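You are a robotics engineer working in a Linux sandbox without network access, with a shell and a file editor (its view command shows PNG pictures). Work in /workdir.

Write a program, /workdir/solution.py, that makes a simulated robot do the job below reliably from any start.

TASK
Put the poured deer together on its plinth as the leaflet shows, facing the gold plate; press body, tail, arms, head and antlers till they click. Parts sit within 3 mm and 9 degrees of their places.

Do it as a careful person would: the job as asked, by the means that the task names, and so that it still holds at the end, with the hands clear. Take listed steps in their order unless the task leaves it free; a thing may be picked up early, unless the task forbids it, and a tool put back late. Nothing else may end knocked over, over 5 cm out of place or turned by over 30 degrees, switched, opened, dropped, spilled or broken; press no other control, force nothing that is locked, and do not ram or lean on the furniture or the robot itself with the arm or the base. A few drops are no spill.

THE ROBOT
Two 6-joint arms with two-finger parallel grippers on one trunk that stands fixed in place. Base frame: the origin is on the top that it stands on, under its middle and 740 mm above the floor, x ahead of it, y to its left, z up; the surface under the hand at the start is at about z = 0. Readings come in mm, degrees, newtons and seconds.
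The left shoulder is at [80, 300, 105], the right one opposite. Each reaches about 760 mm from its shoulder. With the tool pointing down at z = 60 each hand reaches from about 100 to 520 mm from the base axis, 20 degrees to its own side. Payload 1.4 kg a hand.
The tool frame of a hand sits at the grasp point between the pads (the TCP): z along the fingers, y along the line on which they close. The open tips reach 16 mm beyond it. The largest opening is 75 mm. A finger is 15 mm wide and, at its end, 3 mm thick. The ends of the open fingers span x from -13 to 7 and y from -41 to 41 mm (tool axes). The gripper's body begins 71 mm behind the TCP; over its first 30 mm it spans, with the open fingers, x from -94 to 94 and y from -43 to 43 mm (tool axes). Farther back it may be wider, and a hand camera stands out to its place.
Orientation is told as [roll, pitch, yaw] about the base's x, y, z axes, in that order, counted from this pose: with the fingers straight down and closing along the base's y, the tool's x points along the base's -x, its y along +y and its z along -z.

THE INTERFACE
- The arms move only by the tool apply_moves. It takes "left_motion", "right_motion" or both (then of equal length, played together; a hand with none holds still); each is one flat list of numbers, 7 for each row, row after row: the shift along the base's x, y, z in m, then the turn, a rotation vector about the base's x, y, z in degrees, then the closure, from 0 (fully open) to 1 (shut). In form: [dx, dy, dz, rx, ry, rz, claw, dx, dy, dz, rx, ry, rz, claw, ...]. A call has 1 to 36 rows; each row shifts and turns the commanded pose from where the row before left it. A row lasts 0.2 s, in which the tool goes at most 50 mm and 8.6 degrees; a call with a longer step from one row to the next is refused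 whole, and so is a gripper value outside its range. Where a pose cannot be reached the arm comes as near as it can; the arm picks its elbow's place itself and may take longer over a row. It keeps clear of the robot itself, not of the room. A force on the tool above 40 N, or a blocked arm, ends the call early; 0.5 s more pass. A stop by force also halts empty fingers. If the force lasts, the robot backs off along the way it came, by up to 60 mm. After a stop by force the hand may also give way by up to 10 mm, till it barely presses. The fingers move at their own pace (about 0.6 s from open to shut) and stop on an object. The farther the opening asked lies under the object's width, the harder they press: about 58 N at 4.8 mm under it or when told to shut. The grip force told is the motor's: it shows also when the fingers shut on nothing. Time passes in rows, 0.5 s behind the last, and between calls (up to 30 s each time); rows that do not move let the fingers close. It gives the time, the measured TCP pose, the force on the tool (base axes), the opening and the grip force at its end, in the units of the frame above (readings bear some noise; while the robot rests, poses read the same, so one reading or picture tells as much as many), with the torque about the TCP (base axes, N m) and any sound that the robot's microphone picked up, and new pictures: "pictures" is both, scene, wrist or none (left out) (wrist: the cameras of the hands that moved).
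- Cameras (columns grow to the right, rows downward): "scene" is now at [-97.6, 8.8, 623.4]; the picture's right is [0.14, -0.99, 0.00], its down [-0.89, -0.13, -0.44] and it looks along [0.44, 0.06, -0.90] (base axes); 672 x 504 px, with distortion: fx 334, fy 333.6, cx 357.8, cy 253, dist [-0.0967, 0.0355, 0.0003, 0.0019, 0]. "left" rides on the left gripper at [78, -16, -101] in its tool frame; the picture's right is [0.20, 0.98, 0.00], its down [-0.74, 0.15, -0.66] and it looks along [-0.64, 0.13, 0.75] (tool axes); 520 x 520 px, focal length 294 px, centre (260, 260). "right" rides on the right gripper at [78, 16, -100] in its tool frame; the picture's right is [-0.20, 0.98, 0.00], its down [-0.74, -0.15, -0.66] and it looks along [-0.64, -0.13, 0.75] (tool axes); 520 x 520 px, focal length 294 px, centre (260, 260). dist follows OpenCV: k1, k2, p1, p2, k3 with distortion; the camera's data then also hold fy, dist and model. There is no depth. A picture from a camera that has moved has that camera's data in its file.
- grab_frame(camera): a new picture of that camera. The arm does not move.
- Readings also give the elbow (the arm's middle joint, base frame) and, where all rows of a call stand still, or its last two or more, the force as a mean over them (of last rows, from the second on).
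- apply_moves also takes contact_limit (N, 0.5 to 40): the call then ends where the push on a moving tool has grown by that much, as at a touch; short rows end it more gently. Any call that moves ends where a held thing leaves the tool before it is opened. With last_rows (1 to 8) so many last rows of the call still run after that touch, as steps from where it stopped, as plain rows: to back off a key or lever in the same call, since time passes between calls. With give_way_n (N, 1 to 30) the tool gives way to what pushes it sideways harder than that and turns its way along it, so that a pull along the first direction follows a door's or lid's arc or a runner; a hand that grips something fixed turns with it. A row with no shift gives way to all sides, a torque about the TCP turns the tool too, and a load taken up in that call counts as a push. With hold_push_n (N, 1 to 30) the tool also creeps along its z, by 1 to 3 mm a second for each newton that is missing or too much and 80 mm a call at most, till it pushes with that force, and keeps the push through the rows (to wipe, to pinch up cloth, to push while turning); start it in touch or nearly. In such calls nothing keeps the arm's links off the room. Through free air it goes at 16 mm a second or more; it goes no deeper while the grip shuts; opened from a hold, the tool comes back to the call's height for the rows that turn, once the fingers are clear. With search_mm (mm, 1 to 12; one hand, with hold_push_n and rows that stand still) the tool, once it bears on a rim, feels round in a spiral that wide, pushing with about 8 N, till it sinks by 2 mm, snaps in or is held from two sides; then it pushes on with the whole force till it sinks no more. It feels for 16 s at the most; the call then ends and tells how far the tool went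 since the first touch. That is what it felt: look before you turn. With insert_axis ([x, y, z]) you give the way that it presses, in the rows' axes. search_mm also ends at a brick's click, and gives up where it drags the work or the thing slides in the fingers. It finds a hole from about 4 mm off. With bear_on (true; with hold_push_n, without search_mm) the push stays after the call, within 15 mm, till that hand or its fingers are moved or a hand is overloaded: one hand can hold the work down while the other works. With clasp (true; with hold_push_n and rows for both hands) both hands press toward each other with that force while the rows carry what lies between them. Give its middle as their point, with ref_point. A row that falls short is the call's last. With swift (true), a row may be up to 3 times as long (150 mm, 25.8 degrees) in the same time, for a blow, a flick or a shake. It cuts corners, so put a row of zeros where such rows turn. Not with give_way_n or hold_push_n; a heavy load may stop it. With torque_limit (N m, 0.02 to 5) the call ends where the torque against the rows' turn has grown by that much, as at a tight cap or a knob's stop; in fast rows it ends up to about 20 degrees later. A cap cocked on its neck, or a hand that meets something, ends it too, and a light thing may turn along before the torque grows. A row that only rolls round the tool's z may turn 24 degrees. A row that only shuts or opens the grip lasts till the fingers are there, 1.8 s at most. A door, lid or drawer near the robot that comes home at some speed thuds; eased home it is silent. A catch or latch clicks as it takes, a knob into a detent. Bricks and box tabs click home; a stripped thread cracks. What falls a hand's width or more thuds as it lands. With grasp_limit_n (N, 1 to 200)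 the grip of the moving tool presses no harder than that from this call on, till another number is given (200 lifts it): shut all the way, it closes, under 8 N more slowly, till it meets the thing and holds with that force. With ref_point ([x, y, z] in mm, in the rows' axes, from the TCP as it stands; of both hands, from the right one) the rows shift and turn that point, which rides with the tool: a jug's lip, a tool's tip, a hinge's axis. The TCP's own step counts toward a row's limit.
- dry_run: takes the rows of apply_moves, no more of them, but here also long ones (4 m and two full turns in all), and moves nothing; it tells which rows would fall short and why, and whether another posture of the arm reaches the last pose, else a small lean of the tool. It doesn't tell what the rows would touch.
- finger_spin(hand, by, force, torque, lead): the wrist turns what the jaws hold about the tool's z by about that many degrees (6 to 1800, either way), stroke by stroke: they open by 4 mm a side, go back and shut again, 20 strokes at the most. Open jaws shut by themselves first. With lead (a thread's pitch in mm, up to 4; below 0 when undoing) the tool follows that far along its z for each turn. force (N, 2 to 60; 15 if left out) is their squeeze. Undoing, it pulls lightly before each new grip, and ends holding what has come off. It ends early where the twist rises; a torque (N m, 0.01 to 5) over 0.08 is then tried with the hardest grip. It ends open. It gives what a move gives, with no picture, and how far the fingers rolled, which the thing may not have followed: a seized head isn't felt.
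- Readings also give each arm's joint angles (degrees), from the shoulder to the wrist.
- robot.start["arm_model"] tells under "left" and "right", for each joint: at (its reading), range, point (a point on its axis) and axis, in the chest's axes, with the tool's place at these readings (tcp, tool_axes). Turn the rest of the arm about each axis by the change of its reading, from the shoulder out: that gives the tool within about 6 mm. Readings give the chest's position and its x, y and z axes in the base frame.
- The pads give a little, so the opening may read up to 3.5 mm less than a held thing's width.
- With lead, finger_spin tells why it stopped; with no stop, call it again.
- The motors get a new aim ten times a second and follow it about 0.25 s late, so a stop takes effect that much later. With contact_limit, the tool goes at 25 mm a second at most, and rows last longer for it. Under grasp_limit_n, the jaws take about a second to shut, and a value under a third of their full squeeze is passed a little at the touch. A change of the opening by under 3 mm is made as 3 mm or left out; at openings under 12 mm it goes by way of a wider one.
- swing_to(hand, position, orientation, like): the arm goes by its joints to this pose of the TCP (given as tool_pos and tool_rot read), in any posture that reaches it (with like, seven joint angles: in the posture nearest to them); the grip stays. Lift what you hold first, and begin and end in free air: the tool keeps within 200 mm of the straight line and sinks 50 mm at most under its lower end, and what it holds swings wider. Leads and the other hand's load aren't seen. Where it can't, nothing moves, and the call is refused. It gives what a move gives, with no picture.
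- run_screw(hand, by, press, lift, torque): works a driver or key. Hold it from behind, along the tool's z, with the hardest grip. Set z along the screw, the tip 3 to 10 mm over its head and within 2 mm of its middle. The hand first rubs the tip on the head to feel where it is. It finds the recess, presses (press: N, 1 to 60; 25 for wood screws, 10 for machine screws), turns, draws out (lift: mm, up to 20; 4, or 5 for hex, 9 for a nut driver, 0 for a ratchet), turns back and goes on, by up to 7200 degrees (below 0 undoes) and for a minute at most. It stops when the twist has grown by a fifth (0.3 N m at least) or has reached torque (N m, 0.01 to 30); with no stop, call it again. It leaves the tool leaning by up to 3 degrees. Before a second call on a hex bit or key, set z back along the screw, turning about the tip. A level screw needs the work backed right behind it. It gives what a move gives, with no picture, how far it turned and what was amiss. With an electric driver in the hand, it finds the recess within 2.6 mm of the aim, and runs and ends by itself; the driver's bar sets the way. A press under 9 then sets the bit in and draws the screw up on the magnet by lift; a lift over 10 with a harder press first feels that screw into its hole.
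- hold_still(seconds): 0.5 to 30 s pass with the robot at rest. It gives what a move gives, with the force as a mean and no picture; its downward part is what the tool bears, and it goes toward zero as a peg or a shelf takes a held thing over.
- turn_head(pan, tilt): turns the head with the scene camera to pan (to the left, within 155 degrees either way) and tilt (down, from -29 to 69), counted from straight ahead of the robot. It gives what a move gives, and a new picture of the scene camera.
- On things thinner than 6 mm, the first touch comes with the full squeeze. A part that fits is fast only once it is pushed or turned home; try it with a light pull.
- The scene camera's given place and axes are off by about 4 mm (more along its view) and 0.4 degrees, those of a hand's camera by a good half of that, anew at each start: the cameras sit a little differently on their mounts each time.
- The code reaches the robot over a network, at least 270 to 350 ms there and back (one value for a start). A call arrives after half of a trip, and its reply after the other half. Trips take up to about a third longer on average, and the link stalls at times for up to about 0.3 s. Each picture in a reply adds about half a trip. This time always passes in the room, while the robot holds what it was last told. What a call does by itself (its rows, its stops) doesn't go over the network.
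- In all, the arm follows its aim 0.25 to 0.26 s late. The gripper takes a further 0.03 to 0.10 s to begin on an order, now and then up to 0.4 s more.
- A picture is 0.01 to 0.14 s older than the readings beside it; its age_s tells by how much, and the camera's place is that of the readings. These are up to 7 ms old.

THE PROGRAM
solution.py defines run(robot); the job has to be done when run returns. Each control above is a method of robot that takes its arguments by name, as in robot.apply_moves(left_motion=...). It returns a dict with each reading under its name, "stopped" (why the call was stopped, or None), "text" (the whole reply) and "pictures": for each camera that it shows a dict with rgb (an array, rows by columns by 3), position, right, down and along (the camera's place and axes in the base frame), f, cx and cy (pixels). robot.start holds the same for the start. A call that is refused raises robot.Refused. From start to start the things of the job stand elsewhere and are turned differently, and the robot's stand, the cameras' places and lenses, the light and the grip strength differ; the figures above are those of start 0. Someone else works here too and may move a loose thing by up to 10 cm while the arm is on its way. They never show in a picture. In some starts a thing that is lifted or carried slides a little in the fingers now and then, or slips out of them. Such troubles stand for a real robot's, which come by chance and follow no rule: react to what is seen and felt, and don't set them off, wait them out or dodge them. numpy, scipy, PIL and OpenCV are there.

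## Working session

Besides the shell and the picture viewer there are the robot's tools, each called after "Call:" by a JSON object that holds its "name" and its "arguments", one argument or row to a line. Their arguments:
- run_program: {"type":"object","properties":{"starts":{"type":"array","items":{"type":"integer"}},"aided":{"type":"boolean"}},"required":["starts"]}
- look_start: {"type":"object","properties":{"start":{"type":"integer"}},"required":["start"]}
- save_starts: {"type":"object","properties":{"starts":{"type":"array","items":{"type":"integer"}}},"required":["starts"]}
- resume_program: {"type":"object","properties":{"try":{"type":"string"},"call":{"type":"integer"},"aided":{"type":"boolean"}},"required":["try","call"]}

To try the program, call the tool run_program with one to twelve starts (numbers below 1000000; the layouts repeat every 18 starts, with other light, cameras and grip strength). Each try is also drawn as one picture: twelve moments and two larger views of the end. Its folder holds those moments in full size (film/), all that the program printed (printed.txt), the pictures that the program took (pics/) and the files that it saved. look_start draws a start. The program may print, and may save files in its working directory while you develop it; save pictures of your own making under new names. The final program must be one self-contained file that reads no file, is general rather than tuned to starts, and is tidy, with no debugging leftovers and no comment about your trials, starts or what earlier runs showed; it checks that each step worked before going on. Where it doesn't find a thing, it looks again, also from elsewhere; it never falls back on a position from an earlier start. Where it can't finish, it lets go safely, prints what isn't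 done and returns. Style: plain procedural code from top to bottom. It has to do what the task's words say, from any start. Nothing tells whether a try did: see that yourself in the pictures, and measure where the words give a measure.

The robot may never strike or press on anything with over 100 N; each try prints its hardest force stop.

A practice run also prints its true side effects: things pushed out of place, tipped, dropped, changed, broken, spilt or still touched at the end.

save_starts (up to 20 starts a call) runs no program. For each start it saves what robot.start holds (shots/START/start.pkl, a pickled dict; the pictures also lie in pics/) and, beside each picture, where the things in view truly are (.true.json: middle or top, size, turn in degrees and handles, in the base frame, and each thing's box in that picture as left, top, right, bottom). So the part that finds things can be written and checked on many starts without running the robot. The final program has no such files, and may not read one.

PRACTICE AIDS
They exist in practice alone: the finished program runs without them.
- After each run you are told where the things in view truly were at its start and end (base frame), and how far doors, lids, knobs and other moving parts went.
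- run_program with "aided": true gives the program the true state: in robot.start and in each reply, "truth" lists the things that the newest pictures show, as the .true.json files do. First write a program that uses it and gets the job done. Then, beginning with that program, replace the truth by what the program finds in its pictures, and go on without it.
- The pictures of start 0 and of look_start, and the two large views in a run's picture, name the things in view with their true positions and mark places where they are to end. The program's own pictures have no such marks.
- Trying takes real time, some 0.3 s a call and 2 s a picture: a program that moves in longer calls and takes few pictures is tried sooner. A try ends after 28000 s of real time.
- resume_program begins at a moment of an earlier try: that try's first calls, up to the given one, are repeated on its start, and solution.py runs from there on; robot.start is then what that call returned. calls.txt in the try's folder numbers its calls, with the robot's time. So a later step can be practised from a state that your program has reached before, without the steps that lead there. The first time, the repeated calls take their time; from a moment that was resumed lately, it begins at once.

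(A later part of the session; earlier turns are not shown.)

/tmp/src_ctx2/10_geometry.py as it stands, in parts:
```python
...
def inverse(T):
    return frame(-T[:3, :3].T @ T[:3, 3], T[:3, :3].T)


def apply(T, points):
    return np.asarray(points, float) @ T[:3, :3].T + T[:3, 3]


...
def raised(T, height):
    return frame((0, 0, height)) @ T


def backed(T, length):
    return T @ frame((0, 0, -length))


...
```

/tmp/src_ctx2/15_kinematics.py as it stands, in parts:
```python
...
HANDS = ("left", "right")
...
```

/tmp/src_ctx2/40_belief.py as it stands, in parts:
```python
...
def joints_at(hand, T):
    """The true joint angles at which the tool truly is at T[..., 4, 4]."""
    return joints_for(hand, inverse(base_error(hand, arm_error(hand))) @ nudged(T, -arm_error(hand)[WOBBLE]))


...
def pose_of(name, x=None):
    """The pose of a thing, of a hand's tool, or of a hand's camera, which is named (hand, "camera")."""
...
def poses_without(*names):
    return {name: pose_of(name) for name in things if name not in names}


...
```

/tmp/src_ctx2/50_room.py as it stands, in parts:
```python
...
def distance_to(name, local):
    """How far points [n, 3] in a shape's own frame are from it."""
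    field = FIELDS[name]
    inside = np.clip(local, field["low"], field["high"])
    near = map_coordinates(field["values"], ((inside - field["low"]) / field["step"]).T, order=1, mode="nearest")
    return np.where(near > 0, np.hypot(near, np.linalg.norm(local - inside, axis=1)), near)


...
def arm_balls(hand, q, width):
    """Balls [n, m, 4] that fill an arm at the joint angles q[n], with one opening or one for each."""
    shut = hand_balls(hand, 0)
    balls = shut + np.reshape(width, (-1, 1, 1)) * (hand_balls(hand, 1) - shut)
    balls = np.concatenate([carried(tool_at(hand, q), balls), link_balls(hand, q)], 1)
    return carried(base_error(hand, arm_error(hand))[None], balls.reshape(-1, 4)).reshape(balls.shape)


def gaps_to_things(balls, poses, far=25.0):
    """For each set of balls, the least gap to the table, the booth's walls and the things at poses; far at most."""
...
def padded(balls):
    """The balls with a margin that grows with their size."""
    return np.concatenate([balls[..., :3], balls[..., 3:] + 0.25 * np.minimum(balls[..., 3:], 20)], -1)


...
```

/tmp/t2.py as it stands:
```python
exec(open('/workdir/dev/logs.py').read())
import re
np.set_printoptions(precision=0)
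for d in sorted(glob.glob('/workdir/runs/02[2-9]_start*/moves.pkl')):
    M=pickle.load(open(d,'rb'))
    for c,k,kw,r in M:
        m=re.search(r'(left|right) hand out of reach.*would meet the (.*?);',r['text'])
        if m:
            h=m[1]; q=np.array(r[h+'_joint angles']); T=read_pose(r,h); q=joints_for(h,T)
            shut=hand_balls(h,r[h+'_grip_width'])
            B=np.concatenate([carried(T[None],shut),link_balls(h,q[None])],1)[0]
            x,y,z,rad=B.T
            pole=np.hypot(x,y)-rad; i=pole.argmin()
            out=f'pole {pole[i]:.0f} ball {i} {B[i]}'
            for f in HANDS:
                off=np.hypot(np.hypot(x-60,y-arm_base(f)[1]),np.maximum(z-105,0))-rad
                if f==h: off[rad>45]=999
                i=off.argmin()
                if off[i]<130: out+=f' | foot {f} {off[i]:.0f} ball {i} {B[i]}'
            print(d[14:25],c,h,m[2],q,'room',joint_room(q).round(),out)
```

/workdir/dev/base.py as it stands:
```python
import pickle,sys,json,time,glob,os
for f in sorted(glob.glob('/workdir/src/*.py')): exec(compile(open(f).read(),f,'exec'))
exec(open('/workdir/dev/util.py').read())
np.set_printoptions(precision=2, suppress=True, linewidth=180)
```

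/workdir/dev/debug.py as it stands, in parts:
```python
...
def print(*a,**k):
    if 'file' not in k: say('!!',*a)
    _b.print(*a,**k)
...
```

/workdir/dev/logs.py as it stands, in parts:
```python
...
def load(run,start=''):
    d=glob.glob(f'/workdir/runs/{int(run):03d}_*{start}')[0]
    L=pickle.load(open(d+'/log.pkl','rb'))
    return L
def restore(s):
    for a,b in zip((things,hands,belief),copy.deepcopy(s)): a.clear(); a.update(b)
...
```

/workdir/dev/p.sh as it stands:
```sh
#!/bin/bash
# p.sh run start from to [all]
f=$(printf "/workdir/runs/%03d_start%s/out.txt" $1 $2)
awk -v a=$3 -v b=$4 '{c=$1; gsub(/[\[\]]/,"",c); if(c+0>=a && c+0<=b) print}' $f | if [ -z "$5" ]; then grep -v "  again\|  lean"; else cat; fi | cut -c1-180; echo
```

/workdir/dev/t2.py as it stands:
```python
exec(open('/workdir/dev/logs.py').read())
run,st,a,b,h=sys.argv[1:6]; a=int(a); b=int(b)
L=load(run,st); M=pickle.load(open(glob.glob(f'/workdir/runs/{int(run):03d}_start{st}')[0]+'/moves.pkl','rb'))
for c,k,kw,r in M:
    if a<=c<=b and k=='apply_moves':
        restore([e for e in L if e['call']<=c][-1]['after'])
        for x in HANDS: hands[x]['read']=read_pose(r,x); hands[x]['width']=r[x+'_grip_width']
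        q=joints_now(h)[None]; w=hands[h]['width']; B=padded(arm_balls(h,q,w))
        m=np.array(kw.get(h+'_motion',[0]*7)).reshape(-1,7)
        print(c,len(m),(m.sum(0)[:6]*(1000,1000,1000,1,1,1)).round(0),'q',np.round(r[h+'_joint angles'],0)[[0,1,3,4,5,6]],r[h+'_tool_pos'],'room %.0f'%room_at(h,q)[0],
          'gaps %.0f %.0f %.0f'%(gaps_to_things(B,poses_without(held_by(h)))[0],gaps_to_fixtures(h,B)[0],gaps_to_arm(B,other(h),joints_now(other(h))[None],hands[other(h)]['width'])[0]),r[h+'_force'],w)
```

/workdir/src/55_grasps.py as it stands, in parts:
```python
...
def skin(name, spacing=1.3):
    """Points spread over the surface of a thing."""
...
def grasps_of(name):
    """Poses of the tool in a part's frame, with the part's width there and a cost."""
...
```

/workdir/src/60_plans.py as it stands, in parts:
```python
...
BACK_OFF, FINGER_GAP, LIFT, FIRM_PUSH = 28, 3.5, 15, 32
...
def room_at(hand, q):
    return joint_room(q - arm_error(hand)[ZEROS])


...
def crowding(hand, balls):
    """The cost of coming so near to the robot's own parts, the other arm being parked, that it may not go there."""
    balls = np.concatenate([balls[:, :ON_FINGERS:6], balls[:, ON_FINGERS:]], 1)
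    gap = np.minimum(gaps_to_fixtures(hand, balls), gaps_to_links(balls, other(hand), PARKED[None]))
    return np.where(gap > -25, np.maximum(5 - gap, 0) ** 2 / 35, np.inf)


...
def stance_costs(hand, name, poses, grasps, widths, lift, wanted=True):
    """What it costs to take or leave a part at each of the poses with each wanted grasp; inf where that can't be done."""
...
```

View /workdir/view/a.png

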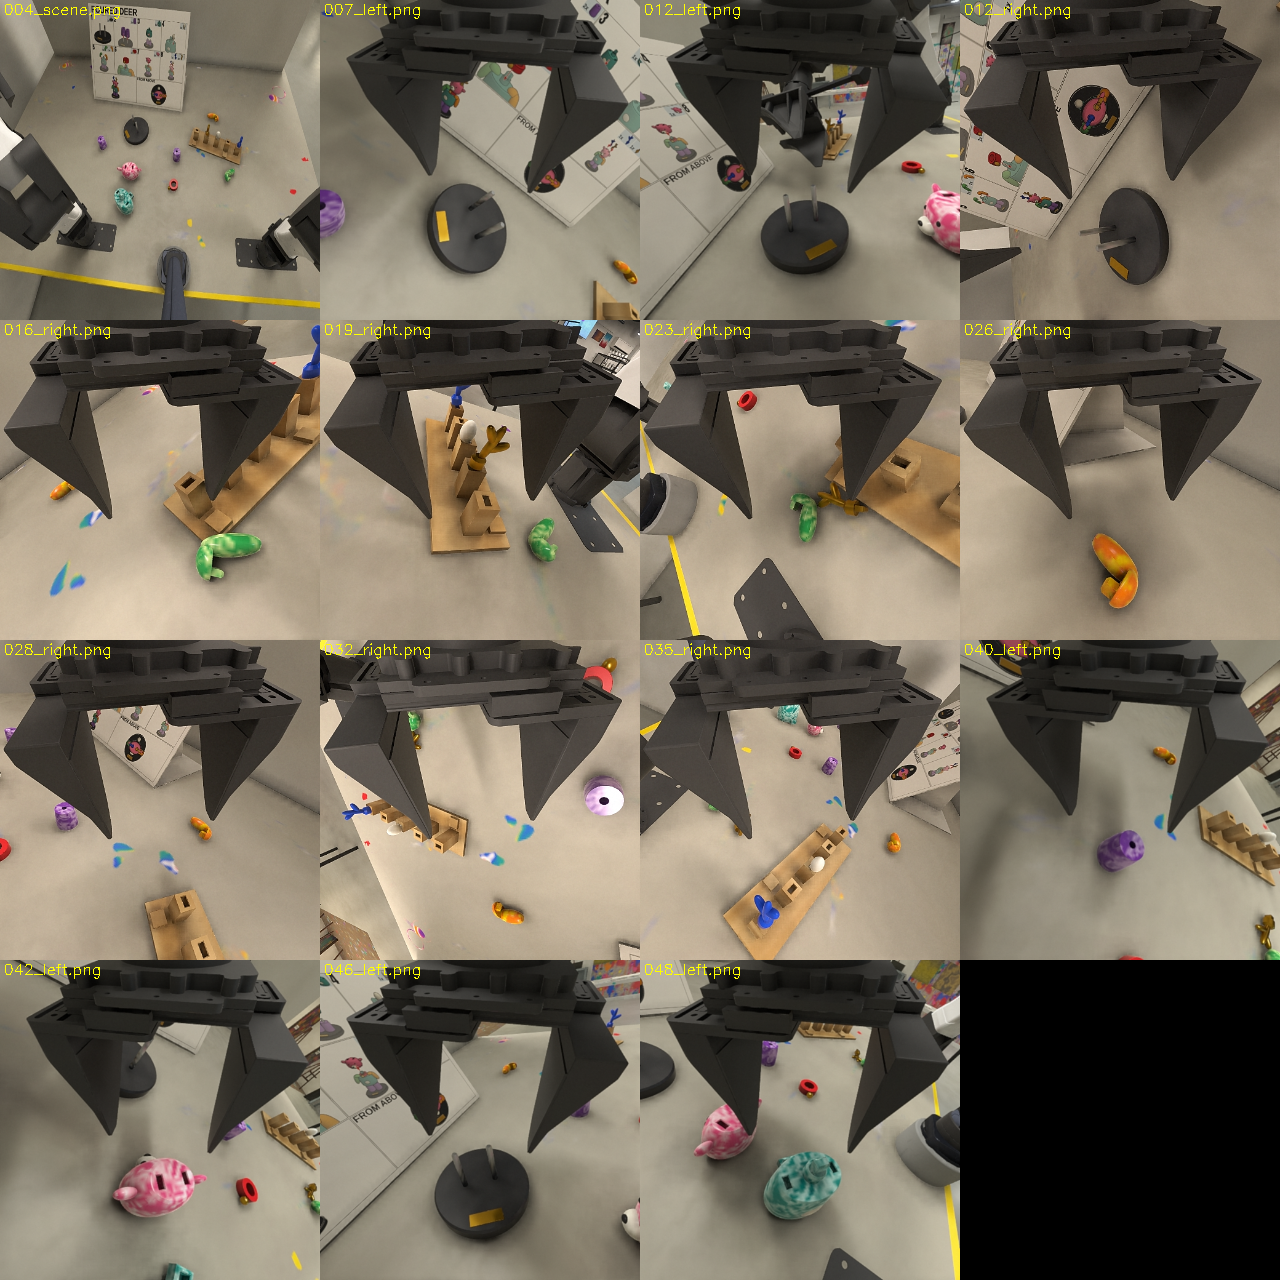

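```bash
cd /workdir && grep -n "rack" runs/030_start107/out.txt | tail -5 | cut -c1-150; dev/p.sh 30 107 535 600 | cut -c1-170 | grep -v "look\|held"; dev/p.sh 30 111 125 175 | cut -c1-170 | grep -v "held"
```

```text
310:[504] look r right:94 blan:95 goan:90 rack:96
311:[509] look r right:95 goan:87 blan:91 rack:95
313:[517] look r goan:92 blan:94 rack:97
378:[621] look l left:96 blan:97 rack:98
379:[624] look l left:93 blan:89 rack:97
[542]   settled 3 fit 0.35 lead 0.07
[542] FALLEN gold antler False [-46.1 292.7   4.7] up [-0.57, -0.24, 0.78] tilt 38 low -16.6 None truth [] 21s
[542] clue gold antler [  1.5 497.8   7.4] scene
[549]   settled 3 fit 0.35 lead 0.05
[549] FALLEN gold antler False [-45.6 452.1  -2.9] up [-0.71, 0.7, 0.04] tilt 87 low -14.3 None truth [] 28s
[549] clue gold antler [408.  140.8 220.8] None
[553] FALLEN gold antler False [392.8 149.5 156.2] up [0.16, -0.01, 0.99] tilt 9 low 129.1 None truth [] 1s
[555] clue gold antler [425.1  80.    7.4] left
[561]   settled 3 fit 0.93 lead 0.99
[561] FALLEN gold antler True [426.2  78.7   7.2] up [-0.11, -0.99, -0.1] tilt 95 low -0.3 None truth [([428.0, 88.0, 6.0], 96, 118.0)] 37s
[561] plan gold antler left to head 10.3 pad [-1. -3.  8.] tilt 10 90 1s
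[573] grip gold antler [-0.1  0.4  0.3 -0.  -0.1 -0. ] 13.9 12.8
[575] plan gold antler left to head 7.3 pad [-1. -3.  7.] tilt 11 89 1s
[587] above [ 0.1  0.3 12.4 -0.1 -0.9  0.7]
[589] down [ 1.3  0.9  4.1  0.1 -0.3 -0. ] F [-0.2, -0.1, -0.6]
[591] above [0.  0.  2.3 0.  0.  0. ]
[593] down [-0.5  0.6  1.5 -0.5 -0.7 -0.1] F [0.8, 0.5, 0.3]
[597] left gold antler on head [ 0.4  0.2  1.6 -1.   0.3  0.4]
[597] plan gold antler left to PRESS 2.1 pad [-1. -0. 10.] tilt 29  0s

[126] look r coll:70 sele:95 tail:85 goan:96 rack:93
[126] plan second leg right to plinth 0.0 pad [-0.  1. 17.] tilt 0 0 4s
[128] look r coll:100 plin:89 sele:98 file:98
[132] look lr left:89 plin:85 sele:96 file:96 head:82 coll:98
[132] above [-0.1  0.3 54.   0.1 -0.1  0.5]
[138] down [ 0.  -0.2  0.6  0.4  0.2  0.2] F [0.1, 0.1, 2.2]
[139] look lr left:90 plin:80 sele:64 head:84 file:84 coll:97
[139] look lr left:89 plin:79 file:83 head:86 sele:67 coll:97
[142] look lr goan:76 left:89 right:86 plin:85 sele:89 file:89 head:90 coll:100
[142] left second leg on plinth [ 0.2  0.3  0.1  0.1 -0.6 30.2]
[143] plan body left to plinth 1.1 pad [-0.  0. 52.] tilt 14 15 0s
[147] look l left:85 body:98
[149] look l body:95 left:86
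[153] look l body:94 left:79
[155] grip body [ 0.1  0.2  0.9 -0.  -0.4  0. ] 65.3 64.7
[157] look l body:96
[157] plan body left to plinth 0.1 pad [-0. -0. 52.] tilt 14 15 0s
[158] DROP body from [273.2  89.7 102.2] up [-0.  0.  1.]
[160] !! body: the body has slipped out of the left hand
[168] look l left:85 plin:54 file:92 sele:74 coll:96
[170] look l left:90 plin:65 file:96 sele:93
[170] seek body
[172] clue body [531.5 177.   31. ] scene
```

View /workdir/runs/030_start107/film.png

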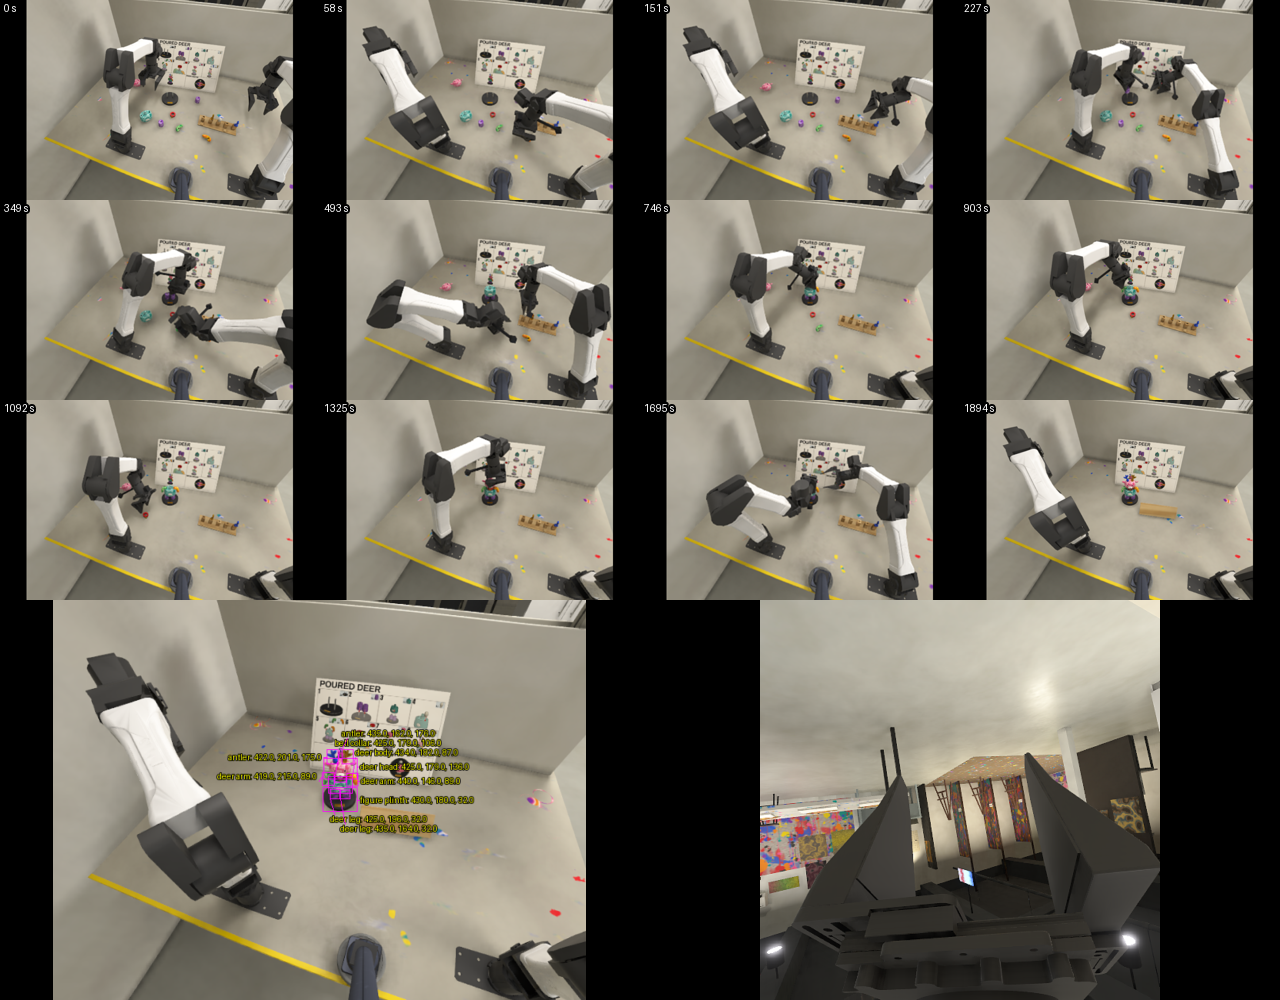

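```bash
cd /workdir && export OMP_NUM_THREADS=1 && dev/p.sh 30 107 615 645 | cut -c1-170; python dev/t2.py 30 107 624 634 left; cat dev/show.py; python dev/show.py 30 107 - 100 624 627 631 633 635 2>&1 | tail -3
```

```text
[617] look l tail:100 left:92 head:81 goan:91 grar:97 plin:100 body:89 coll:100
[617] left gold antler on head [ 0.1  0.1  0.3 -0.2  0.2  0.4]
[618] plan blue antler left to head 5.8 pad [ 2. -0. 10.] tilt 44 45 0s
[621] look l left:96 blan:97 rack:98
[624] look l left:93 blan:89 rack:97
[629] grip blue antler [ 0.3 -0.3 -0.8  0.   0.3  0.1] 13.9 16.9
[631] look l blan:92
[631] plan blue antler left to head 4.0 pad [ 2. -0.  8.] tilt 43 43 0s
[632]   ~ heard: thud
[634] look l body:46 tail:100 head:62 goan:81
[634] look l body:58 tail:100 head:65 blan:95 goan:82
[634] held blue antler 0.95 moved [-0.3 -0.4 -1.4 -2.  15.   2.3]
[636] look l head:84 goan:88 blan:96 plin:100 tail:96
[639] look lr right:72 head:80 goan:88 blan:93 plin:100 tail:96 orar:78 body:86 coll:100
[639] above [ 0.  -0.5 12.6  0.2  0.2  0.2]
[640]   ~ stopped in row 13 (left hand): touch
[640] down [-0.1 -0.5  3.8  0.1 -0.5  0.3] F [0.5, 0.0, -0.3]
[641] look lr head:85 goan:84 blan:88 plin:100 tail:96 right:87 orar:91 body:80 coll:97
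[644] look lr left:83 head:79 plin:88 goan:85 blan:94 tail:96 right:92 orar:90 body:78 coll:95
[644] left blue antler on head [ 0.3 -0.   1.9 -0.2  0.9 -0.1]
[644] plan blue antler left to PRESS 1.1 pad [ 2. -0. 14.] tilt 39  0s

624 1 [0. 0. 0. 0. 0. 0.] q [  77.   60.   46.   60.  130. -105.] [321.7, -206.0, 59.3] room 13 gaps 2 24 29 [-0.4, -0.7, -0.6] 20.8
625 1 [ 2.  1. -0.  0.  0. -0.] q [  77.   60.   46.   61.  130. -105.] [322.6, -204.9, 59.4] room 13 gaps 2 26 31 [-0.7, 0.5, -0.3] 20.8
626 1 [ 1.  0. -0.  0.  0. -0.] q [  76.   60.   46.   61.  130. -106.] [324.4, -204.5, 59.6] room 12 gaps 2 28 32 [-0.5, -0.6, 0.4] 20.8
627 1 [-1. -0. -1.  0.  0. -0.] q [  76.   60.   47.   60.  130. -106.] [324.5, -204.5, 56.2] room 12 gaps 1 28 33 [-0.1, -1.1, -0.4] 20.8
628 1 [-1. -0.  2. -0. -0.  0.] q [  76.   60.   46.   61.  130. -106.] [323.9, -204.8, 58.2] room 12 gaps 2 28 32 [0.4, -1.3, -0.3] 20.8
629 1 [0. 0. 0. 0. 0. 0.] q [  76.   60.   47.   60.  130. -106.] [323.8, -204.7, 57.9] room 12 gaps 1 28 33 [1.0, -1.6, 1.3] 16.9
630 4 [ 0.  0. 17. -0. -0. -0.] q [  76.   60.   43.   64.  129. -106.] [323.5, -205.3, 73.4] room 12 gaps 3 34 31 [-0.8, 0.9, -0.9] 16.9
631 1 [0. 0. 0. 0. 0. 0.] q [  76.   60.   43.   64.  129. -106.] [323.5, -205.3, 73.4] room 12 gaps 12 34 31 [-0.2, 0.4, -1.0] 16.9
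632 36 [  58.  348.  203. -120.   68.  200.] q [ 6.  2. 81. 70. 59. 70.] [383.8, 144.5, 277.0] room 18 gaps 25 220 362 [1.3, 0.0, 1.2] 13.0
633 15 [ 46.  60. -46. -29.  39.  34.] q [ -8.   8.  90.  72.  45. 108.] [426.8, 203.2, 233.8] room 11 gaps 24 230 401 [-1.4, -0.1, -2.3] 13.0
634 1 [0. 0. 0. 0. 0. 0.] q [ -8.   8.  90.  72.  45. 108.] [427.0, 203.2, 233.6] room 11 gaps 24 230 401 [-0.2, -0.2, -0.4] 13.0
# usage: show.py run start thing half call[:hand]...
exec(open('/workdir/dev/logs.py').read())
L=load(sys.argv[1],'start'+sys.argv[2]); name=sys.argv[3].replace('_',' '); half=float(sys.argv[4]); ims=[]
for a in sys.argv[5:]:
    raw=a.endswith('r'); before=a.endswith('b'); c=int(a.rstrip('rb')); e=[e for e in L if e['call']==c][-1]
    for h in e['pics']:
        restore(e['after']); centre=None if name=='-' else middle_of(name,pose_of(name))
        ims.append(overlay(e,h,'before' if before else 'after',centre,half,400 if len(sys.argv)>7 else 520,not raw))
tiles(ims,min(len(ims),3 if len(ims)!=4 else 2))
    raw=a.endswith('r'); before=a.endswith('b'); c=int(a.rstrip('rb')); e=[e for e in L if e['call']==c][-1]
                                                                          ~~~~~~~~~~~~~~~~~~~~~~~~~~~~~~^^^^
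IndexError: list index out of range
```

```bash
cd /workdir && export OMP_NUM_THREADS=1 OPENBLAS_NUM_THREADS=1 && cat > dev/t3.py <<'EOF'
exec(open('/workdir/dev/logs.py').read())
import resource
for st,name in ((102,'head'),(105,'blue antler'),(108,'tail'),(111,'body')):
    txt=open(f'/workdir/runs/030_start{st}/out.txt').read().split('\n')
    c=[int(l.split(']')[0][1:]) for l in txt if f'plan {name} None' in l][0]
    print([l[:200] for l in txt if f'FALLEN {name} True' in l][-1])
    L=load(30,st); restore([e for e in L if e['call']>c][0]['before'])
    T=pose_of(name); grasps,widths,dis=grasps_of(name)
    P=apply(T,skin(name)[::10]); print(st,name,T[:3,3],T[2,:3],len(grasps),sorted((round(float(distance_to(k,apply(inverse(v),P)).min())),k) for k,v in poses_without(name).items())[:2])
    for h in HANDS:
        G=T@grasps; low=G[:,2,3]+15*G[:,2,2]-np.abs(G[:,2,1])*(widths/2+FINGER_GAP); ok=(G[:,2,2]<0.1)&(low>1)
        q=np.stack([joints_at(h,S) for S in (G,raised(G,15),backed(G,14),backed(G,28))],1); room=room_at(h,q).min(1)
        ok2=ok&(room>-1); B=padded(arm_balls(h,q[ok2,0],widths[ok2]+7)) if ok2.any() else None
        cs=stance_costs(h,name,[T],grasps,widths,15)[0]
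        print('  ',h,'above table',ok.sum(),'reach',ok2.sum(),'gaps',np.sort(gaps_to_things(B,poses_without(name),8))[::-1][:4] if B is not None else '','crowd',np.sort(crowding(h,B))[:3] if B is not None else '','finite',np.isfinite(cs).sum(),cs.min())
print(resource.getrusage(0).ru_maxrss/1e3)
EOF
python dev/t3.py
```

```text
[458] FALLEN head True [599.7 174.7  22.6] up [-0.01, 0.91, -0.41] tilt 114 low -3.1 None truth [([598.0, 183.0, 21.0], 114, 49.0)] 50s
102 head [578.82 194.98  33.26] [-0.    0.92 -0.4 ] 638 [(52, 'leaflet'), (280, 'rack')]
   left above table 109 reach 9 gaps [ -9.05 -10.25 -13.02 -15.49] crowd [0. 0. 0.] finite 0 inf
   right above table 109 reach 6 gaps [-41.29 -45.21 -48.08 -49.95] crowd [0. 0. 0.] finite 0 inf
[1003] FALLEN blue antler True [ 163.6 -337.     7.5] up [-0.1, 0.99, -0.11] tilt 96 low -0.1 None truth [([155.0, -337.0, 5.0], 96, -10.0)] 21s
105 blue antler [ 164.88 -354.45    8.77] [-0.11  0.99 -0.11] 1139 [(189, 'rack'), (220, 'plinth')]
   left above table 71 reach 1 gaps [-2.22] crowd [0.] finite 0 inf
   right above table 71 reach 0 gaps  crowd  finite 0 inf
[316] FALLEN tail True [ 368.4 -351.4    6.9] up [0.4, 0.91, -0.01] tilt 90 low -1.3 None truth [([373.0, -353.0, 8.0], 92, 72.0)] 24s
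108 tail [ 362.27 -348.98    4.2 ] [ 0.24  0.97 -0.05] 1352 [(-2, 'rack'), (1, 'green arm')]
   left above table 183 reach 0 gaps  crowd  finite 0 inf
   right above table 183 reach 31 gaps [-2.78 -2.82 -2.85 -3.23] crowd [0. 0. 0.] finite 0 inf
[240] FALLEN body True [536.6 178.2  31.6] up [0.01, 0.99, -0.14] tilt 97 low -0.5 None truth [([544.0, 173.0, 29.0], 98, 27.0)] 62s
111 body [525.31 205.2   28.9 ] [ 0.02  0.99 -0.14] 511 [(0, 'leaflet'), (167, 'collar')]
   left above table 80 reach 3 gaps [-4.29 -5.98 -7.25] crowd [0. 0. 0.] finite 0 inf
   right above table 80 reach 7 gaps [ -7.68 -14.68 -22.73 -30.69] crowd [0. 0. 0.] finite 0 inf
399.048
```

```bash
cd /workdir && dev/p.sh 30 111 0 62 | cut -c1-170 | grep -A3 -B3 "blan\|blue" | head -40; dev/p.sh 30 105 735 960 | cut -c1-150 | grep -v "look\|held\|settled\|above\|touch"
```

```text
[28] look l left:64
[28] seek gold antler
[33] rack gold antler True [41.8 -0.  44. ] [-0.  -0.4 90.1]
[33] seek blue antler
[41] rack blue antler False [-84.   0.  44.] [ 0.  0. 90.]
[45] look r right:95 blan:99 rack:99
[45] seek tail
[49] rack tail True [ 0.2  0.2 44.1] [  1.1   4.7 179.9]
[54] look l plin:82 left:93
[735] clue gold antler [228.5  58.8 248.3] None
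[739] FALLEN gold antler False [325.9 -36.6 173.2] up [0.46, -0.61, 0.64] tilt 50 low 152.2 None truth [] 1s
[742] clue gold antler [438.9  52.    7.4] left
[748] FALLEN gold antler True [439.4  52.4   6.2] up [-0.11, -0.99, -0.1] tilt 95 low -1.2 None truth [([431.0, 53.0, 6.0], 96, -2.0)] 22s
[748] plan gold antler left to None 25.1 pad [-0. -3.  8.] tilt 8 5 28s
[761] grip gold antler [-0.1 -0.4 -1.3 -0.   0.2 -0.1] 13.9 13.6
[763] plan gold antler left to None 16.0 pad [ 0. -1.  6.] tilt 8 6 4s
[770] down [-0.5 -0.  -0.1  0.   0.2 -0. ] F [-0.4, -0.5, 0.3]
[774] left gold antler on None 
[774] plan gold antler None
[774] !! gold antler: there is no way to take hold of the gold antler
[784] plan gold antler left to right 23.3 pad [-0. -3.  8.] tilt 6  22s
[795] grip gold antler [ 0.3  0.3 -0.7 -0.   0.2 -0.6] 13.9 13.3
[797] plan gold antler left to right 8.4 pad [-0. -3.  6.] tilt 6  2s
[798] !! gold antler: the gold antler has slipped out of the left hand
[805] seek gold antler
[807] clue gold antler [163.   15.2 111.3] None
[816] FALLEN gold antler False [ 87.2 -77.6  25.2] up [-0.33, -0.53, 0.78] tilt 38 low 3.9 None truth [] 2s
[829] clue gold antler [  92.1 -116.     7.4] left
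[836] FALLEN gold antler True [  91.9 -119.     8.6] up [-0.09, -0.99, -0.1] tilt 95 low 1.2 None truth [([85.0, -120.0, 6.0], 96, -92.0)] 22s
[836] plan gold antler left to right 11.8 pad [-0. -3.  7.] tilt 10  2s
[846] grip gold antler [ 0.3 -0.1 -1.1  0.2  0.  -0.1] 13.9 13.3
[848] plan gold antler left to right 10.7 pad [-0. -2.  7.] tilt 10  2s
[860] grip gold antler [ 0.2 -0.  -0.1  0.1 -0.1  0.4] 8.0 7.4
[863] plan gold antler right to head 1.0 pad [ 5. -0. 33.] tilt 47 39 0s
[879] down [ 0.1  0.3  2.7  0.   0.1 -0.5] F [-1.2, -0.3, 0.2]
[885]   ~ heard: snap
[890] left gold antler on head [ 0.1 -0.1  0.2  0.2  0.1 -0.2]
[891] plan blue antler right to head 2.0 pad [ 2. -0. 14.] tilt 39 39 0s
[902] grip blue antler [-0.1  0.4 -0.8 -0.   0.3 -0.1] 14.0 13.3
[904] plan blue antler right to head 1.2 pad [ 2.  0. 13.] tilt 38 37 0s
[905] DROP blue antler from [348.8 -82.6 223.2] up [-0.   0.1  1. ]
[906]   ~ heard: thud
[907] !! blue antler: the blue antler has slipped out of the right hand
[915] seek blue antler
[917] clue blue antler [ 112.2 -333.     7.4] scene
[929] FALLEN blue antler True [ 162.9 -336.8    8.1] up [-0.11, 0.99, -0.11] tilt 96 low 0.4 None truth [([155.0, -337.0, 5.0], 96, -10.0)] 22s
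[929] plan blue antler None
[929] !! blue antler: there is no way to take hold of the blue antler
[935] seek blue antler
[937] clue blue antler [ 139.3 -324.9    7.4] scene
[949] FALLEN blue antler True [ 163.3 -336.7    8.3] up [-0.11, 0.99, -0.11] tilt 96 low 0.7 None truth [([155.0, -337.0, 5.0], 96, -10.0)] 20s
[949] plan blue antler None
[949] !! blue antler: there is no way to take hold of the blue antler
[955] seek blue antler
[957] clue blue antler [ 140.9 -327.1    7.4] scene
```

```bash
cd /workdir && grep -n "does not get round" -B14 -A3 runs/030_start104/out.txt | cut -c1-170 | grep -v again
```

```text
207-[374]   bore 0.40
208-[374]   bore 0.40
209-[374]   bore 0.00
210-[374]   settled 3 fit 0.98 lead 0.10
211-[374] FALLEN collar True [274.4 -70.7   5.7] up [0.02, 0.02, -1.0] tilt 178 low -0.7 None truth [([276.0, -69.0, 6.0], 180, -92.0)] 29s
212-[374] plan collar right to left 18.6 pad [0. 0. 4.] tilt 1  21s
213-[377] look r right:95 goan:87 coll:96 plin:88 rack:96
214-[379] look r right:93 goan:63 coll:99 rack:91
215-[382] look r right:54 coll:90 goan:48 rack:49
216:[388] !! collar: the right hand does not get round the collar
217-[397] look l left:88 plin:90 body:87 orar:84 grar:98 sele:91 file:89
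218-[397] seek collar
219-[399] clue collar [265.9 -75.7   6. ] scene
```

```bash
cd /workdir && grep -h "out of reach" runs/02[4-9]*/out.txt runs/030*/out.txt | sed 's/.*(row [0-9]*: //' | sed 's/short by.*//' | sort | uniq -c; grep "!!" runs/02[5-9]*/out.txt runs/030*/out.txt | sed 's/.*!! //; s/^[a-z ]*: //' | sed 's/\(first\|second\) leg\|\(gold\|blue\) antler\|\(orange\|green\) arm\|collar\|tail\|body\|head/X/g; s/left\|right/H/' | sort | uniq -c | sort -rn | head -24; cat src/40_belief.py | sed -n 1,250p | grep -n "^def \|^[A-Z_]* =" 
```

```text
      1 [121] !! body: the right arm stopped on its way: out of reach
      1 [125] !! body: the right arm stopped on its way: out of reach
      1 [128] !! body: the left arm stopped on its way: out of reach
      1 [132] !! body: the right arm stopped on its way: out of reach
      1 [135] !! body: the left arm stopped on its way: out of reach
      1 [138] !! The hands could not be cleared: the left arm stopped on its way: out of reach.
      1 [309] !! collar: the left arm stopped on its way: out of reach
      1 [369] !! head: the right arm stopped on its way: out of reach
      1 [387] !! head: the right arm stopped on its way: out of reach
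      1 [404] !! tail: the right arm stopped on its way: out of reach
      1 [405] !! head: the right arm stopped on its way: out of reach
      1 [424] !! head: the right arm stopped on its way: out of reach
      1 [441] !! head: the right arm stopped on its way: out of reach
      1 [457] !! head: the right arm stopped on its way: out of reach
      1 [545] !! gold antler: the right arm stopped on its way: out of reach
      1 joint 4 at its end (1 is at the shoulder); 
      6 the arm would meet the other arm; 
     12 the arm would meet the robot's body; 
     81 the X has slipped out of the H hand
     35 there is no way to take hold of the X
     19 the X is nowhere to be seen
     17 the X does not click
     17 Stopping: the X could not be brought home.
     15 the X is not where it should be
     14 the H arm stopped on its way: out of reach
     10 no camera gets a free view
     10 The deer is put together.
      8 no clear way for the H arm
      6 Not done: X, X, X, X, X, X, X.
      5 a move was refused: row 2 steps farther than a row can; nothing moved
      4 the fingers missed the X
      4 the X does not go in
      4 the H arm does not reach that far
      4 Not done: X, X, X, X, X, X, X, X.
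      3 Not done: X, X.
      2 the H hand does not get round the X
      2 Stopping: the X is nowhere to be seen.
      2 Not done: X.
      2 Not done: X, X, X.
      2 Not done: X, X, X, X, X, X, X, X, X, X.
      1 the H arm stopped on its way: stopped in row 8 (left hand): the held thing left the tool; the commanded pose is now the measured one
      1 the H arm stopped on its way: stopped in row 13 (left hand): the held thing left the tool; the commanded pose is now the measured one
6:ARM_DOUBT = np.r_[6, 6, 4, 0.8, 0.8, 0.8, 1, 1, 1, 2.5, 2.5, 2, 0.03, 0.06, 0.3, 0.5,
8:USUAL_SAG = (0.045, 0.05, 0.5, 0.9)
9:WIDE_SEARCH = 6
16:def start_belief(reply):
32:def copy_of_belief():
36:def return_to(copy):
42:def read_pose(reply, hand):
47:def bent_joints(hand, q, error):
51:def base_error(hand, error):
55:def true_tool(hand, x):
62:def arm_error(hand):
66:def joints_at(hand, T):
71:def reading_at(hand, q):
76:def pose_of(name, x=None):
89:def poses_without(*names):
93:def bottom_of(name):
98:def slots_of(name):
106:def pose_slopes(name):
123:def place_thing(name, on, pose, doubt):
131:def add_doubt(name, doubt):
136:def fade_wobble(hand):
148:def fingers_of(hand):
153:def seen_outlines(hand, view, names):
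167:def pixel_slopes(hand, view, points, directions, slopes):
175:def absorb(prior, rows, misses):
186:def match_roughly(hand, view, name, slopes):
209:def match_edges(views, pairs, slopes, prior):
230:def take_in(views, names):
```

```bash
cd /workdir && grep -n "robot's body" runs/02[4-9]*/out.txt runs/030*/out.txt | cut -c1-60 | tr '\n' ' '; sed -n 1,147p src/40_belief.py
```

```text
runs/026_start4/out.txt:196:[369]   ~ right hand out of reac runs/026_start4/out.txt:203:[387]   ~ right hand out of reac runs/026_start4/out.txt:209:[405]   ~ right hand out of reac runs/026_start4/out.txt:216:[424]   ~ right hand out of reac runs/026_start4/out.txt:223:[441]   ~ right hand out of reac runs/026_start4/out.txt:230:[457]   ~ right hand out of reac runs/026_start5/out.txt:179:[309]   ~ left hand out of reach runs/026_start7/out.txt:127:[222]   ~ left hand out of reach runs/026_start7/out.txt:129:[223]   ~ left hand out of reach runs/026_start7/out.txt:131:[224]   ~ left hand out of reach runs/026_start7/out.txt:147:[252]   ~ left hand out of reach runs/027_start1/out.txt:2:[0] [103.7  -2.4 106.3  67.5  97.4 runs/028_start16/out.txt:240:[404]   ~ right hand out of rea # ---------------------------------------------------------------- what the robot believes
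# One Kalman filter holds the errors of both arms and the poses of all things. Each thing's
# pose is kept relative to what carries it: the table, the plinth, the rack or a hand.

BASE, ZEROS, SAG, MOUNT, WOBBLE = slice(0, 6), slice(6, 12), slice(12, 16), slice(16, 22), slice(22, 28)
ARM_DOUBT = np.r_[6, 6, 4, 0.8, 0.8, 0.8, 1, 1, 1, 2.5, 2.5, 2, 0.03, 0.06, 0.3, 0.5,
                  2.2, 2.2, 2.2, 0.3, 0.3, 0.3, 0.6, 0.6, 0.5, 0.12, 0.12, 0.12]
USUAL_SAG = (0.045, 0.05, 0.5, 0.9)
WIDE_SEARCH = 6

things = {}
hands = {}
belief = {}


def start_belief(reply):
    things.clear()
    slots = np.arange(2 * len(ARM_DOUBT) + 6 * len(SHAPES))
    belief["mean"], belief["cov"] = np.zeros(len(slots)), np.eye(len(slots))
    for number, hand in enumerate(HANDS):
        slot = slots[number * len(ARM_DOUBT):][:len(ARM_DOUBT)]
        read = read_pose(reply, hand)
        mount = inverse(read) @ make_view(reply["pictures"][hand])["pose"]
        hands[hand] = {"slot": slot, "read": read, "looked": read, "mount": mount,
                       "width": reply[hand + "_grip_width"], "closure": 0.0}
        belief["mean"][slot[SAG]] = USUAL_SAG
        belief["cov"][slot, slot] = ARM_DOUBT ** 2
    belief["slots"] = dict(zip(SHAPES, slots[2 * len(ARM_DOUBT):].reshape(-1, 6)))
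    belief["clicks"] = 0


def copy_of_belief():
    return deepcopy((things, hands, belief))


def return_to(copy):
    for now, then in zip((things, hands, belief), deepcopy(copy)):
        now.clear()
        now.update(then)


def read_pose(reply, hand):
    R = Rotation.from_euler("xyz", reply[hand + "_tool_rot"], degrees=True).as_matrix()
    return frame(reply[hand + "_tool_pos"], R @ FINGERS_DOWN)


def bent_joints(hand, q, error):
    return error[ZEROS] + np.r_[0, error[SAG] * gravity_load(hand, q), 0]


def base_error(hand, error):
    return nudged(frame(arm_base(hand)), error[BASE]) @ frame(-arm_base(hand))


def true_tool(hand, x):
    """Where the tool is, given where it is read and the arm's errors."""
    error = x[hands[hand]["slot"]]
    q = joints_for(hand, hands[hand]["read"])
    return nudged(base_error(hand, error) @ tool_at(hand, q + bent_joints(hand, q, error)), error[WOBBLE])


def arm_error(hand):
    return belief["mean"][hands[hand]["slot"]]


def joints_at(hand, T):
    """The true joint angles at which the tool truly is at T[..., 4, 4]."""
    return joints_for(hand, inverse(base_error(hand, arm_error(hand))) @ nudged(T, -arm_error(hand)[WOBBLE]))


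def reading_at(hand, q):
    """The pose that is read when the joints truly are at q."""
    return tool_at(hand, q - bent_joints(hand, q - bent_joints(hand, q, arm_error(hand)), arm_error(hand)))


def pose_of(name, x=None):
    """The pose of a thing, of a hand's tool, or of a hand's camera, which is named (hand, "camera")."""
    x = belief["mean"] if x is None else x
    if name is None:
        return np.eye(4)
    if name in HANDS:
        return true_tool(name, x)
    if isinstance(name, tuple):
        hand = hands[name[0]]
        return true_tool(name[0], x) @ nudged(hand["mount"], x[hand["slot"]][MOUNT])
    return pose_of(things[name]["on"], x) @ nudged(things[name]["pose"], x[belief["slots"][name]])


def poses_without(*names):
    return {name: pose_of(name) for name in things if name not in names}


def bottom_of(name):
    """The thing that carries the named one and is carried by no other thing."""
    return bottom_of(things[name]["on"]) if things[name]["on"] in things else name


def slots_of(name):
    if name is None:
        return np.zeros(0, int)
    if name in HANDS or isinstance(name, tuple):
        return hands[name if name in HANDS else name[0]]["slot"]
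    return np.r_[belief["slots"][name], slots_of(things[name]["on"])]


def pose_slopes(name):
    """How the pose changes with each entry of the belief: shift and turn about the base frame's origin."""
    if name in things:
        slopes = pose_slopes(things[name]["on"])
        varied = belief["slots"][name]
    else:
        slopes = np.zeros((6, len(belief["mean"])))
        varied = slots_of(name)
    back = inverse(pose_of(name))
    for i in varied:
        x = belief["mean"].copy()
        x[i] += 0.01
        D = pose_of(name, x) @ back
        slopes[:, i] = np.r_[D[:3, 3], D[2, 1], D[0, 2], D[1, 0]] / 0.01
    return slopes


def place_thing(name, on, pose, doubt):
    """Forget what was known of a thing and put it at pose on its carrier."""
    things[name] = {**things.get(name, {}), "on": on, "pose": pose}
    slot = belief["slots"][name]
    belief["mean"][slot] = belief["cov"][slot] = belief["cov"][:, slot] = 0
    belief["cov"][slot, slot] = np.square(doubt)


def add_doubt(name, doubt):
    slot = belief["slots"][name]
    belief["cov"][slot, slot] += np.square(doubt)


def fade_wobble(hand):
    """What the model of the arm leaves unexplained changes as the arm moves on."""
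    step = difference(hands[hand]["read"], hands[hand]["looked"])
    kept = 0.97 * np.exp(-np.linalg.norm(step * (1, 1, 1, 3, 3, 3)) / 150)
    slot = hands[hand]["slot"][WOBBLE]
    belief["mean"][slot] *= kept
    belief["cov"][slot] *= kept
    belief["cov"][:, slot] *= kept
    belief["cov"][slot, slot] += (1 - kept ** 2) * ARM_DOUBT[WOBBLE] ** 2
    hands[hand]["looked"] = hands[hand]["read"]
```

```bash
cd /workdir && python - <<'EOF'
import glob,re
n=0;miss=[];ws={}
for f in sorted(glob.glob('runs/02[6-9]*/out.txt')+glob.glob('runs/030*/out.txt')):
    L=open(f).read().split('\n')
    for i,l in enumerate(L):
        m=re.match(r'\[(\d+)\] grip (.*?) \[.*\] ([\d.]+) ([\d.]+)',l)
        if m:
            ws.setdefault(m[2].split()[-1],[]).append(round(float(m[4])-float(m[3]),1))
            if m[2] in('tail','gold antler','blue antler') and 'rack' in L[i-1] and ' look ' in L[i+1] and ' lr ' not in L[i+1] and 'plin' not in L[i-1]:
                n+=1
                if 'rack' not in L[i+1]: miss.append((f[5:18],L[i+1]))
print(n,miss)
for k,v in ws.items(): v=sorted(v); print(k,len(v),v[:3],v[-5:])
EOF
sed -n 148,250p src/40_belief.py
```

```text
69 [('030_start107/', '[631] look l blan:92')]
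leg 73 [-1.5, -1.5, -1.5] [-0.1, -0.1, -0.1, -0.1, 1.3]
body 61 [-4.3, -3.3, -2.8] [-0.5, -0.5, -0.2, -0.1, 0.1]
tail 55 [-2.2, -2.1, -2.1] [-1.2, -1.2, -1.1, -1.1, -0.9]
arm 98 [-3.9, -3.8, -3.6] [-0.7, -0.7, -0.6, -0.5, -0.2]
collar 36 [-1.2, -1.2, -1.1] [0.0, 0.0, 0.0, 0.1, 1.1]
head 36 [-4.4, -4.4, -3.7] [-1.5, -1.5, -0.6, -0.2, 0.0]
antler 65 [-1.4, -1.2, -1.1] [-0.5, -0.5, -0.3, -0.3, 3.0]
plinth 4 [-0.5, -0.4, -0.4] [-0.5, -0.4, -0.4, -0.3]
def fingers_of(hand):
    """Shape, carrier and pose on it of a hand's fingers."""
    return [(FINGERS[side], hand, frame((0, side * hands[hand]["width"] / 2, 0))) for side in BOTH] + [(PALM, hand, np.eye(4))]


def seen_outlines(hand, view, names):
    """The outlines, in a hand's picture, of the named things and of the fingers, with everything else hiding them."""
    back = inverse(pose_of((hand, "camera")))
    items = [(SHAPES[name], name, np.eye(4)) for name in things] + fingers_of(hand) + fingers_of(other(hand))
    poses = {name: back @ pose_of(name) for name in (*things, *HANDS)}
    line = outlines(view, [(shape, poses[name] @ T) for shape, name, T in items])
    if line is None:
        return {}
    owner = np.array([name for _, name, _ in items])[line["thing"]]
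    owner[(owner == hand) & (apply(inverse(poses[hand]), line["point"])[:, 2] < -40)] = ""
    return {name: {key: column[owner == name] for key, column in line.items()}
            for name in names if (owner == name).sum() >= 12}


def pixel_slopes(hand, view, points, directions, slopes):
    """How the pixels of points (camera frame) move along directions; slopes is the thing's less the camera's."""
    camera = pose_of((hand, "camera"))
    pull = np.c_[directions, -(directions * points[:, :2]).sum(1) / points[:, 2]] * view["focal"][0] / points[:, 2:]
    pull = pull @ camera[:3, :3].T
    return np.c_[pull, np.cross(apply(camera, points), pull)] @ slopes


def absorb(prior, rows, misses):
    """Set the belief to the prior, corrected by measurements that are scaled to unit noise."""
    mean, cov = prior
    A, b = np.vstack(rows), np.concatenate(misses)
    root = np.linalg.cholesky(cov + 1e-9 * np.eye(len(mean)))
    B = A @ root
    gain = root @ np.linalg.inv(np.eye(len(mean)) + B.T @ B)
    belief["mean"] = mean + gain @ (B.T @ (b + A @ (belief["mean"] - mean)))
    belief["cov"] = gain @ root.T


def match_roughly(hand, view, name, slopes):
    """Where a thing's place in the picture is in doubt, find it by its colours and pull the belief there.

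    Gives the share of its outline that has to be met then: more after a wide search, and None where that could mislead.
    """
    line = seen_outlines(hand, view, [name]).get(name)
    if line is None:
        return None
    middle = line["point"].mean(0)
    A = pixel_slopes(hand, view, np.tile(middle, (2, 1)), np.eye(2), slopes)
    spread = np.sqrt(np.linalg.eigvalsh(A @ belief["cov"] @ A.T).max())
    wide = spread * middle[2] / view["focal"][0] > WIDE_SEARCH and name in things and things[name]["on"] != hand
    if wide:
        pixels = project(view, apply(inverse(pose_of((hand, "camera"))) @ pose_of(name), SHAPES[name]["corners"]))
        if np.abs(pixels / view["centre"] - 1).max() > 1.1:
            return None
    if spread > 1.5:
        shift, fit = best_shift(view, line, int(min(3 * spread + 4, 90)))
        if fit > 0.25:
            absorb((belief["mean"], belief["cov"]), [A / 2], [shift / 2])
    return 0.58 if wide else 0.45


def match_edges(views, pairs, slopes, prior):
    """Fit the belief to the edges in the pictures. Tells, for pairs of a hand and a thing, which outline points were met."""
    for reach in (7, 5, 4, 3, 2, 2):
        rows, misses, met = [], [], {}
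        for hand, view in views.items():
            for name, line in seen_outlines(hand, view, [name for seer, name in pairs if seer == hand]).items():
                offset, sure = find_edges(view, line, reach)
                weight = np.sqrt(sure / (1 + (offset / max(0.6, reach / 3)) ** 2))
                A = pixel_slopes(hand, view, line["point"], line["normal"], slopes[name] - slopes[hand, "camera"])
                A, b = A * weight[:, None], offset * weight
                # Blur makes a whole outline look a little fat or lean, which must not count as depth.
                damping = (1 - 1 / np.sqrt(1 + 0.3 ** 2 * weight @ weight)) / max(weight @ weight, 1e-9)
                rows.append(A - damping * np.outer(weight, weight @ A))
                misses.append(b - damping * weight * (weight @ b))
                met[hand, name] = (sure > 0.3) & (np.abs(offset) < 1.2)
        if not rows:
            break
        absorb(prior, rows, misses)
    return met


def take_in(views, names):
    """Update the belief from hand pictures. Gives what match_edges gives, for the named things that were found."""
    for hand in views:
        fade_wobble(hand)
    prior = belief["mean"].copy(), belief["cov"].copy()
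    slopes = {name: pose_slopes(name) for name in (*names, *[(hand, "camera") for hand in views])}
    sizes = {(hand, name): len(line["pixel"]) for hand, view in views.items() for name, line in seen_outlines(hand, view, names).items()}
    pairs = sorted(sizes, key=lambda pair: (pair[1] == "rack", -sizes[pair]))
    while True:
        needed = {(hand, name): match_roughly(hand, views[hand], name, slopes[name] - slopes[hand, "camera"]) for hand, name in pairs}
        met = match_edges(views, [pair for pair in pairs if needed[pair]], slopes, prior)
        missed = [pair for pair in met if met[pair].mean() < needed[pair]]
        if not missed:
            break
        pairs.remove(min(missed, key=lambda pair: met[pair].mean()))
        belief["mean"], belief["cov"] = prior[0].copy(), prior[1].copy()
    for name in things:
        slot = belief["slots"][name]
        things[name]["pose"] = nudged(things[name]["pose"], belief["mean"][slot])
        belief["mean"][slot] = 0
    return met
```

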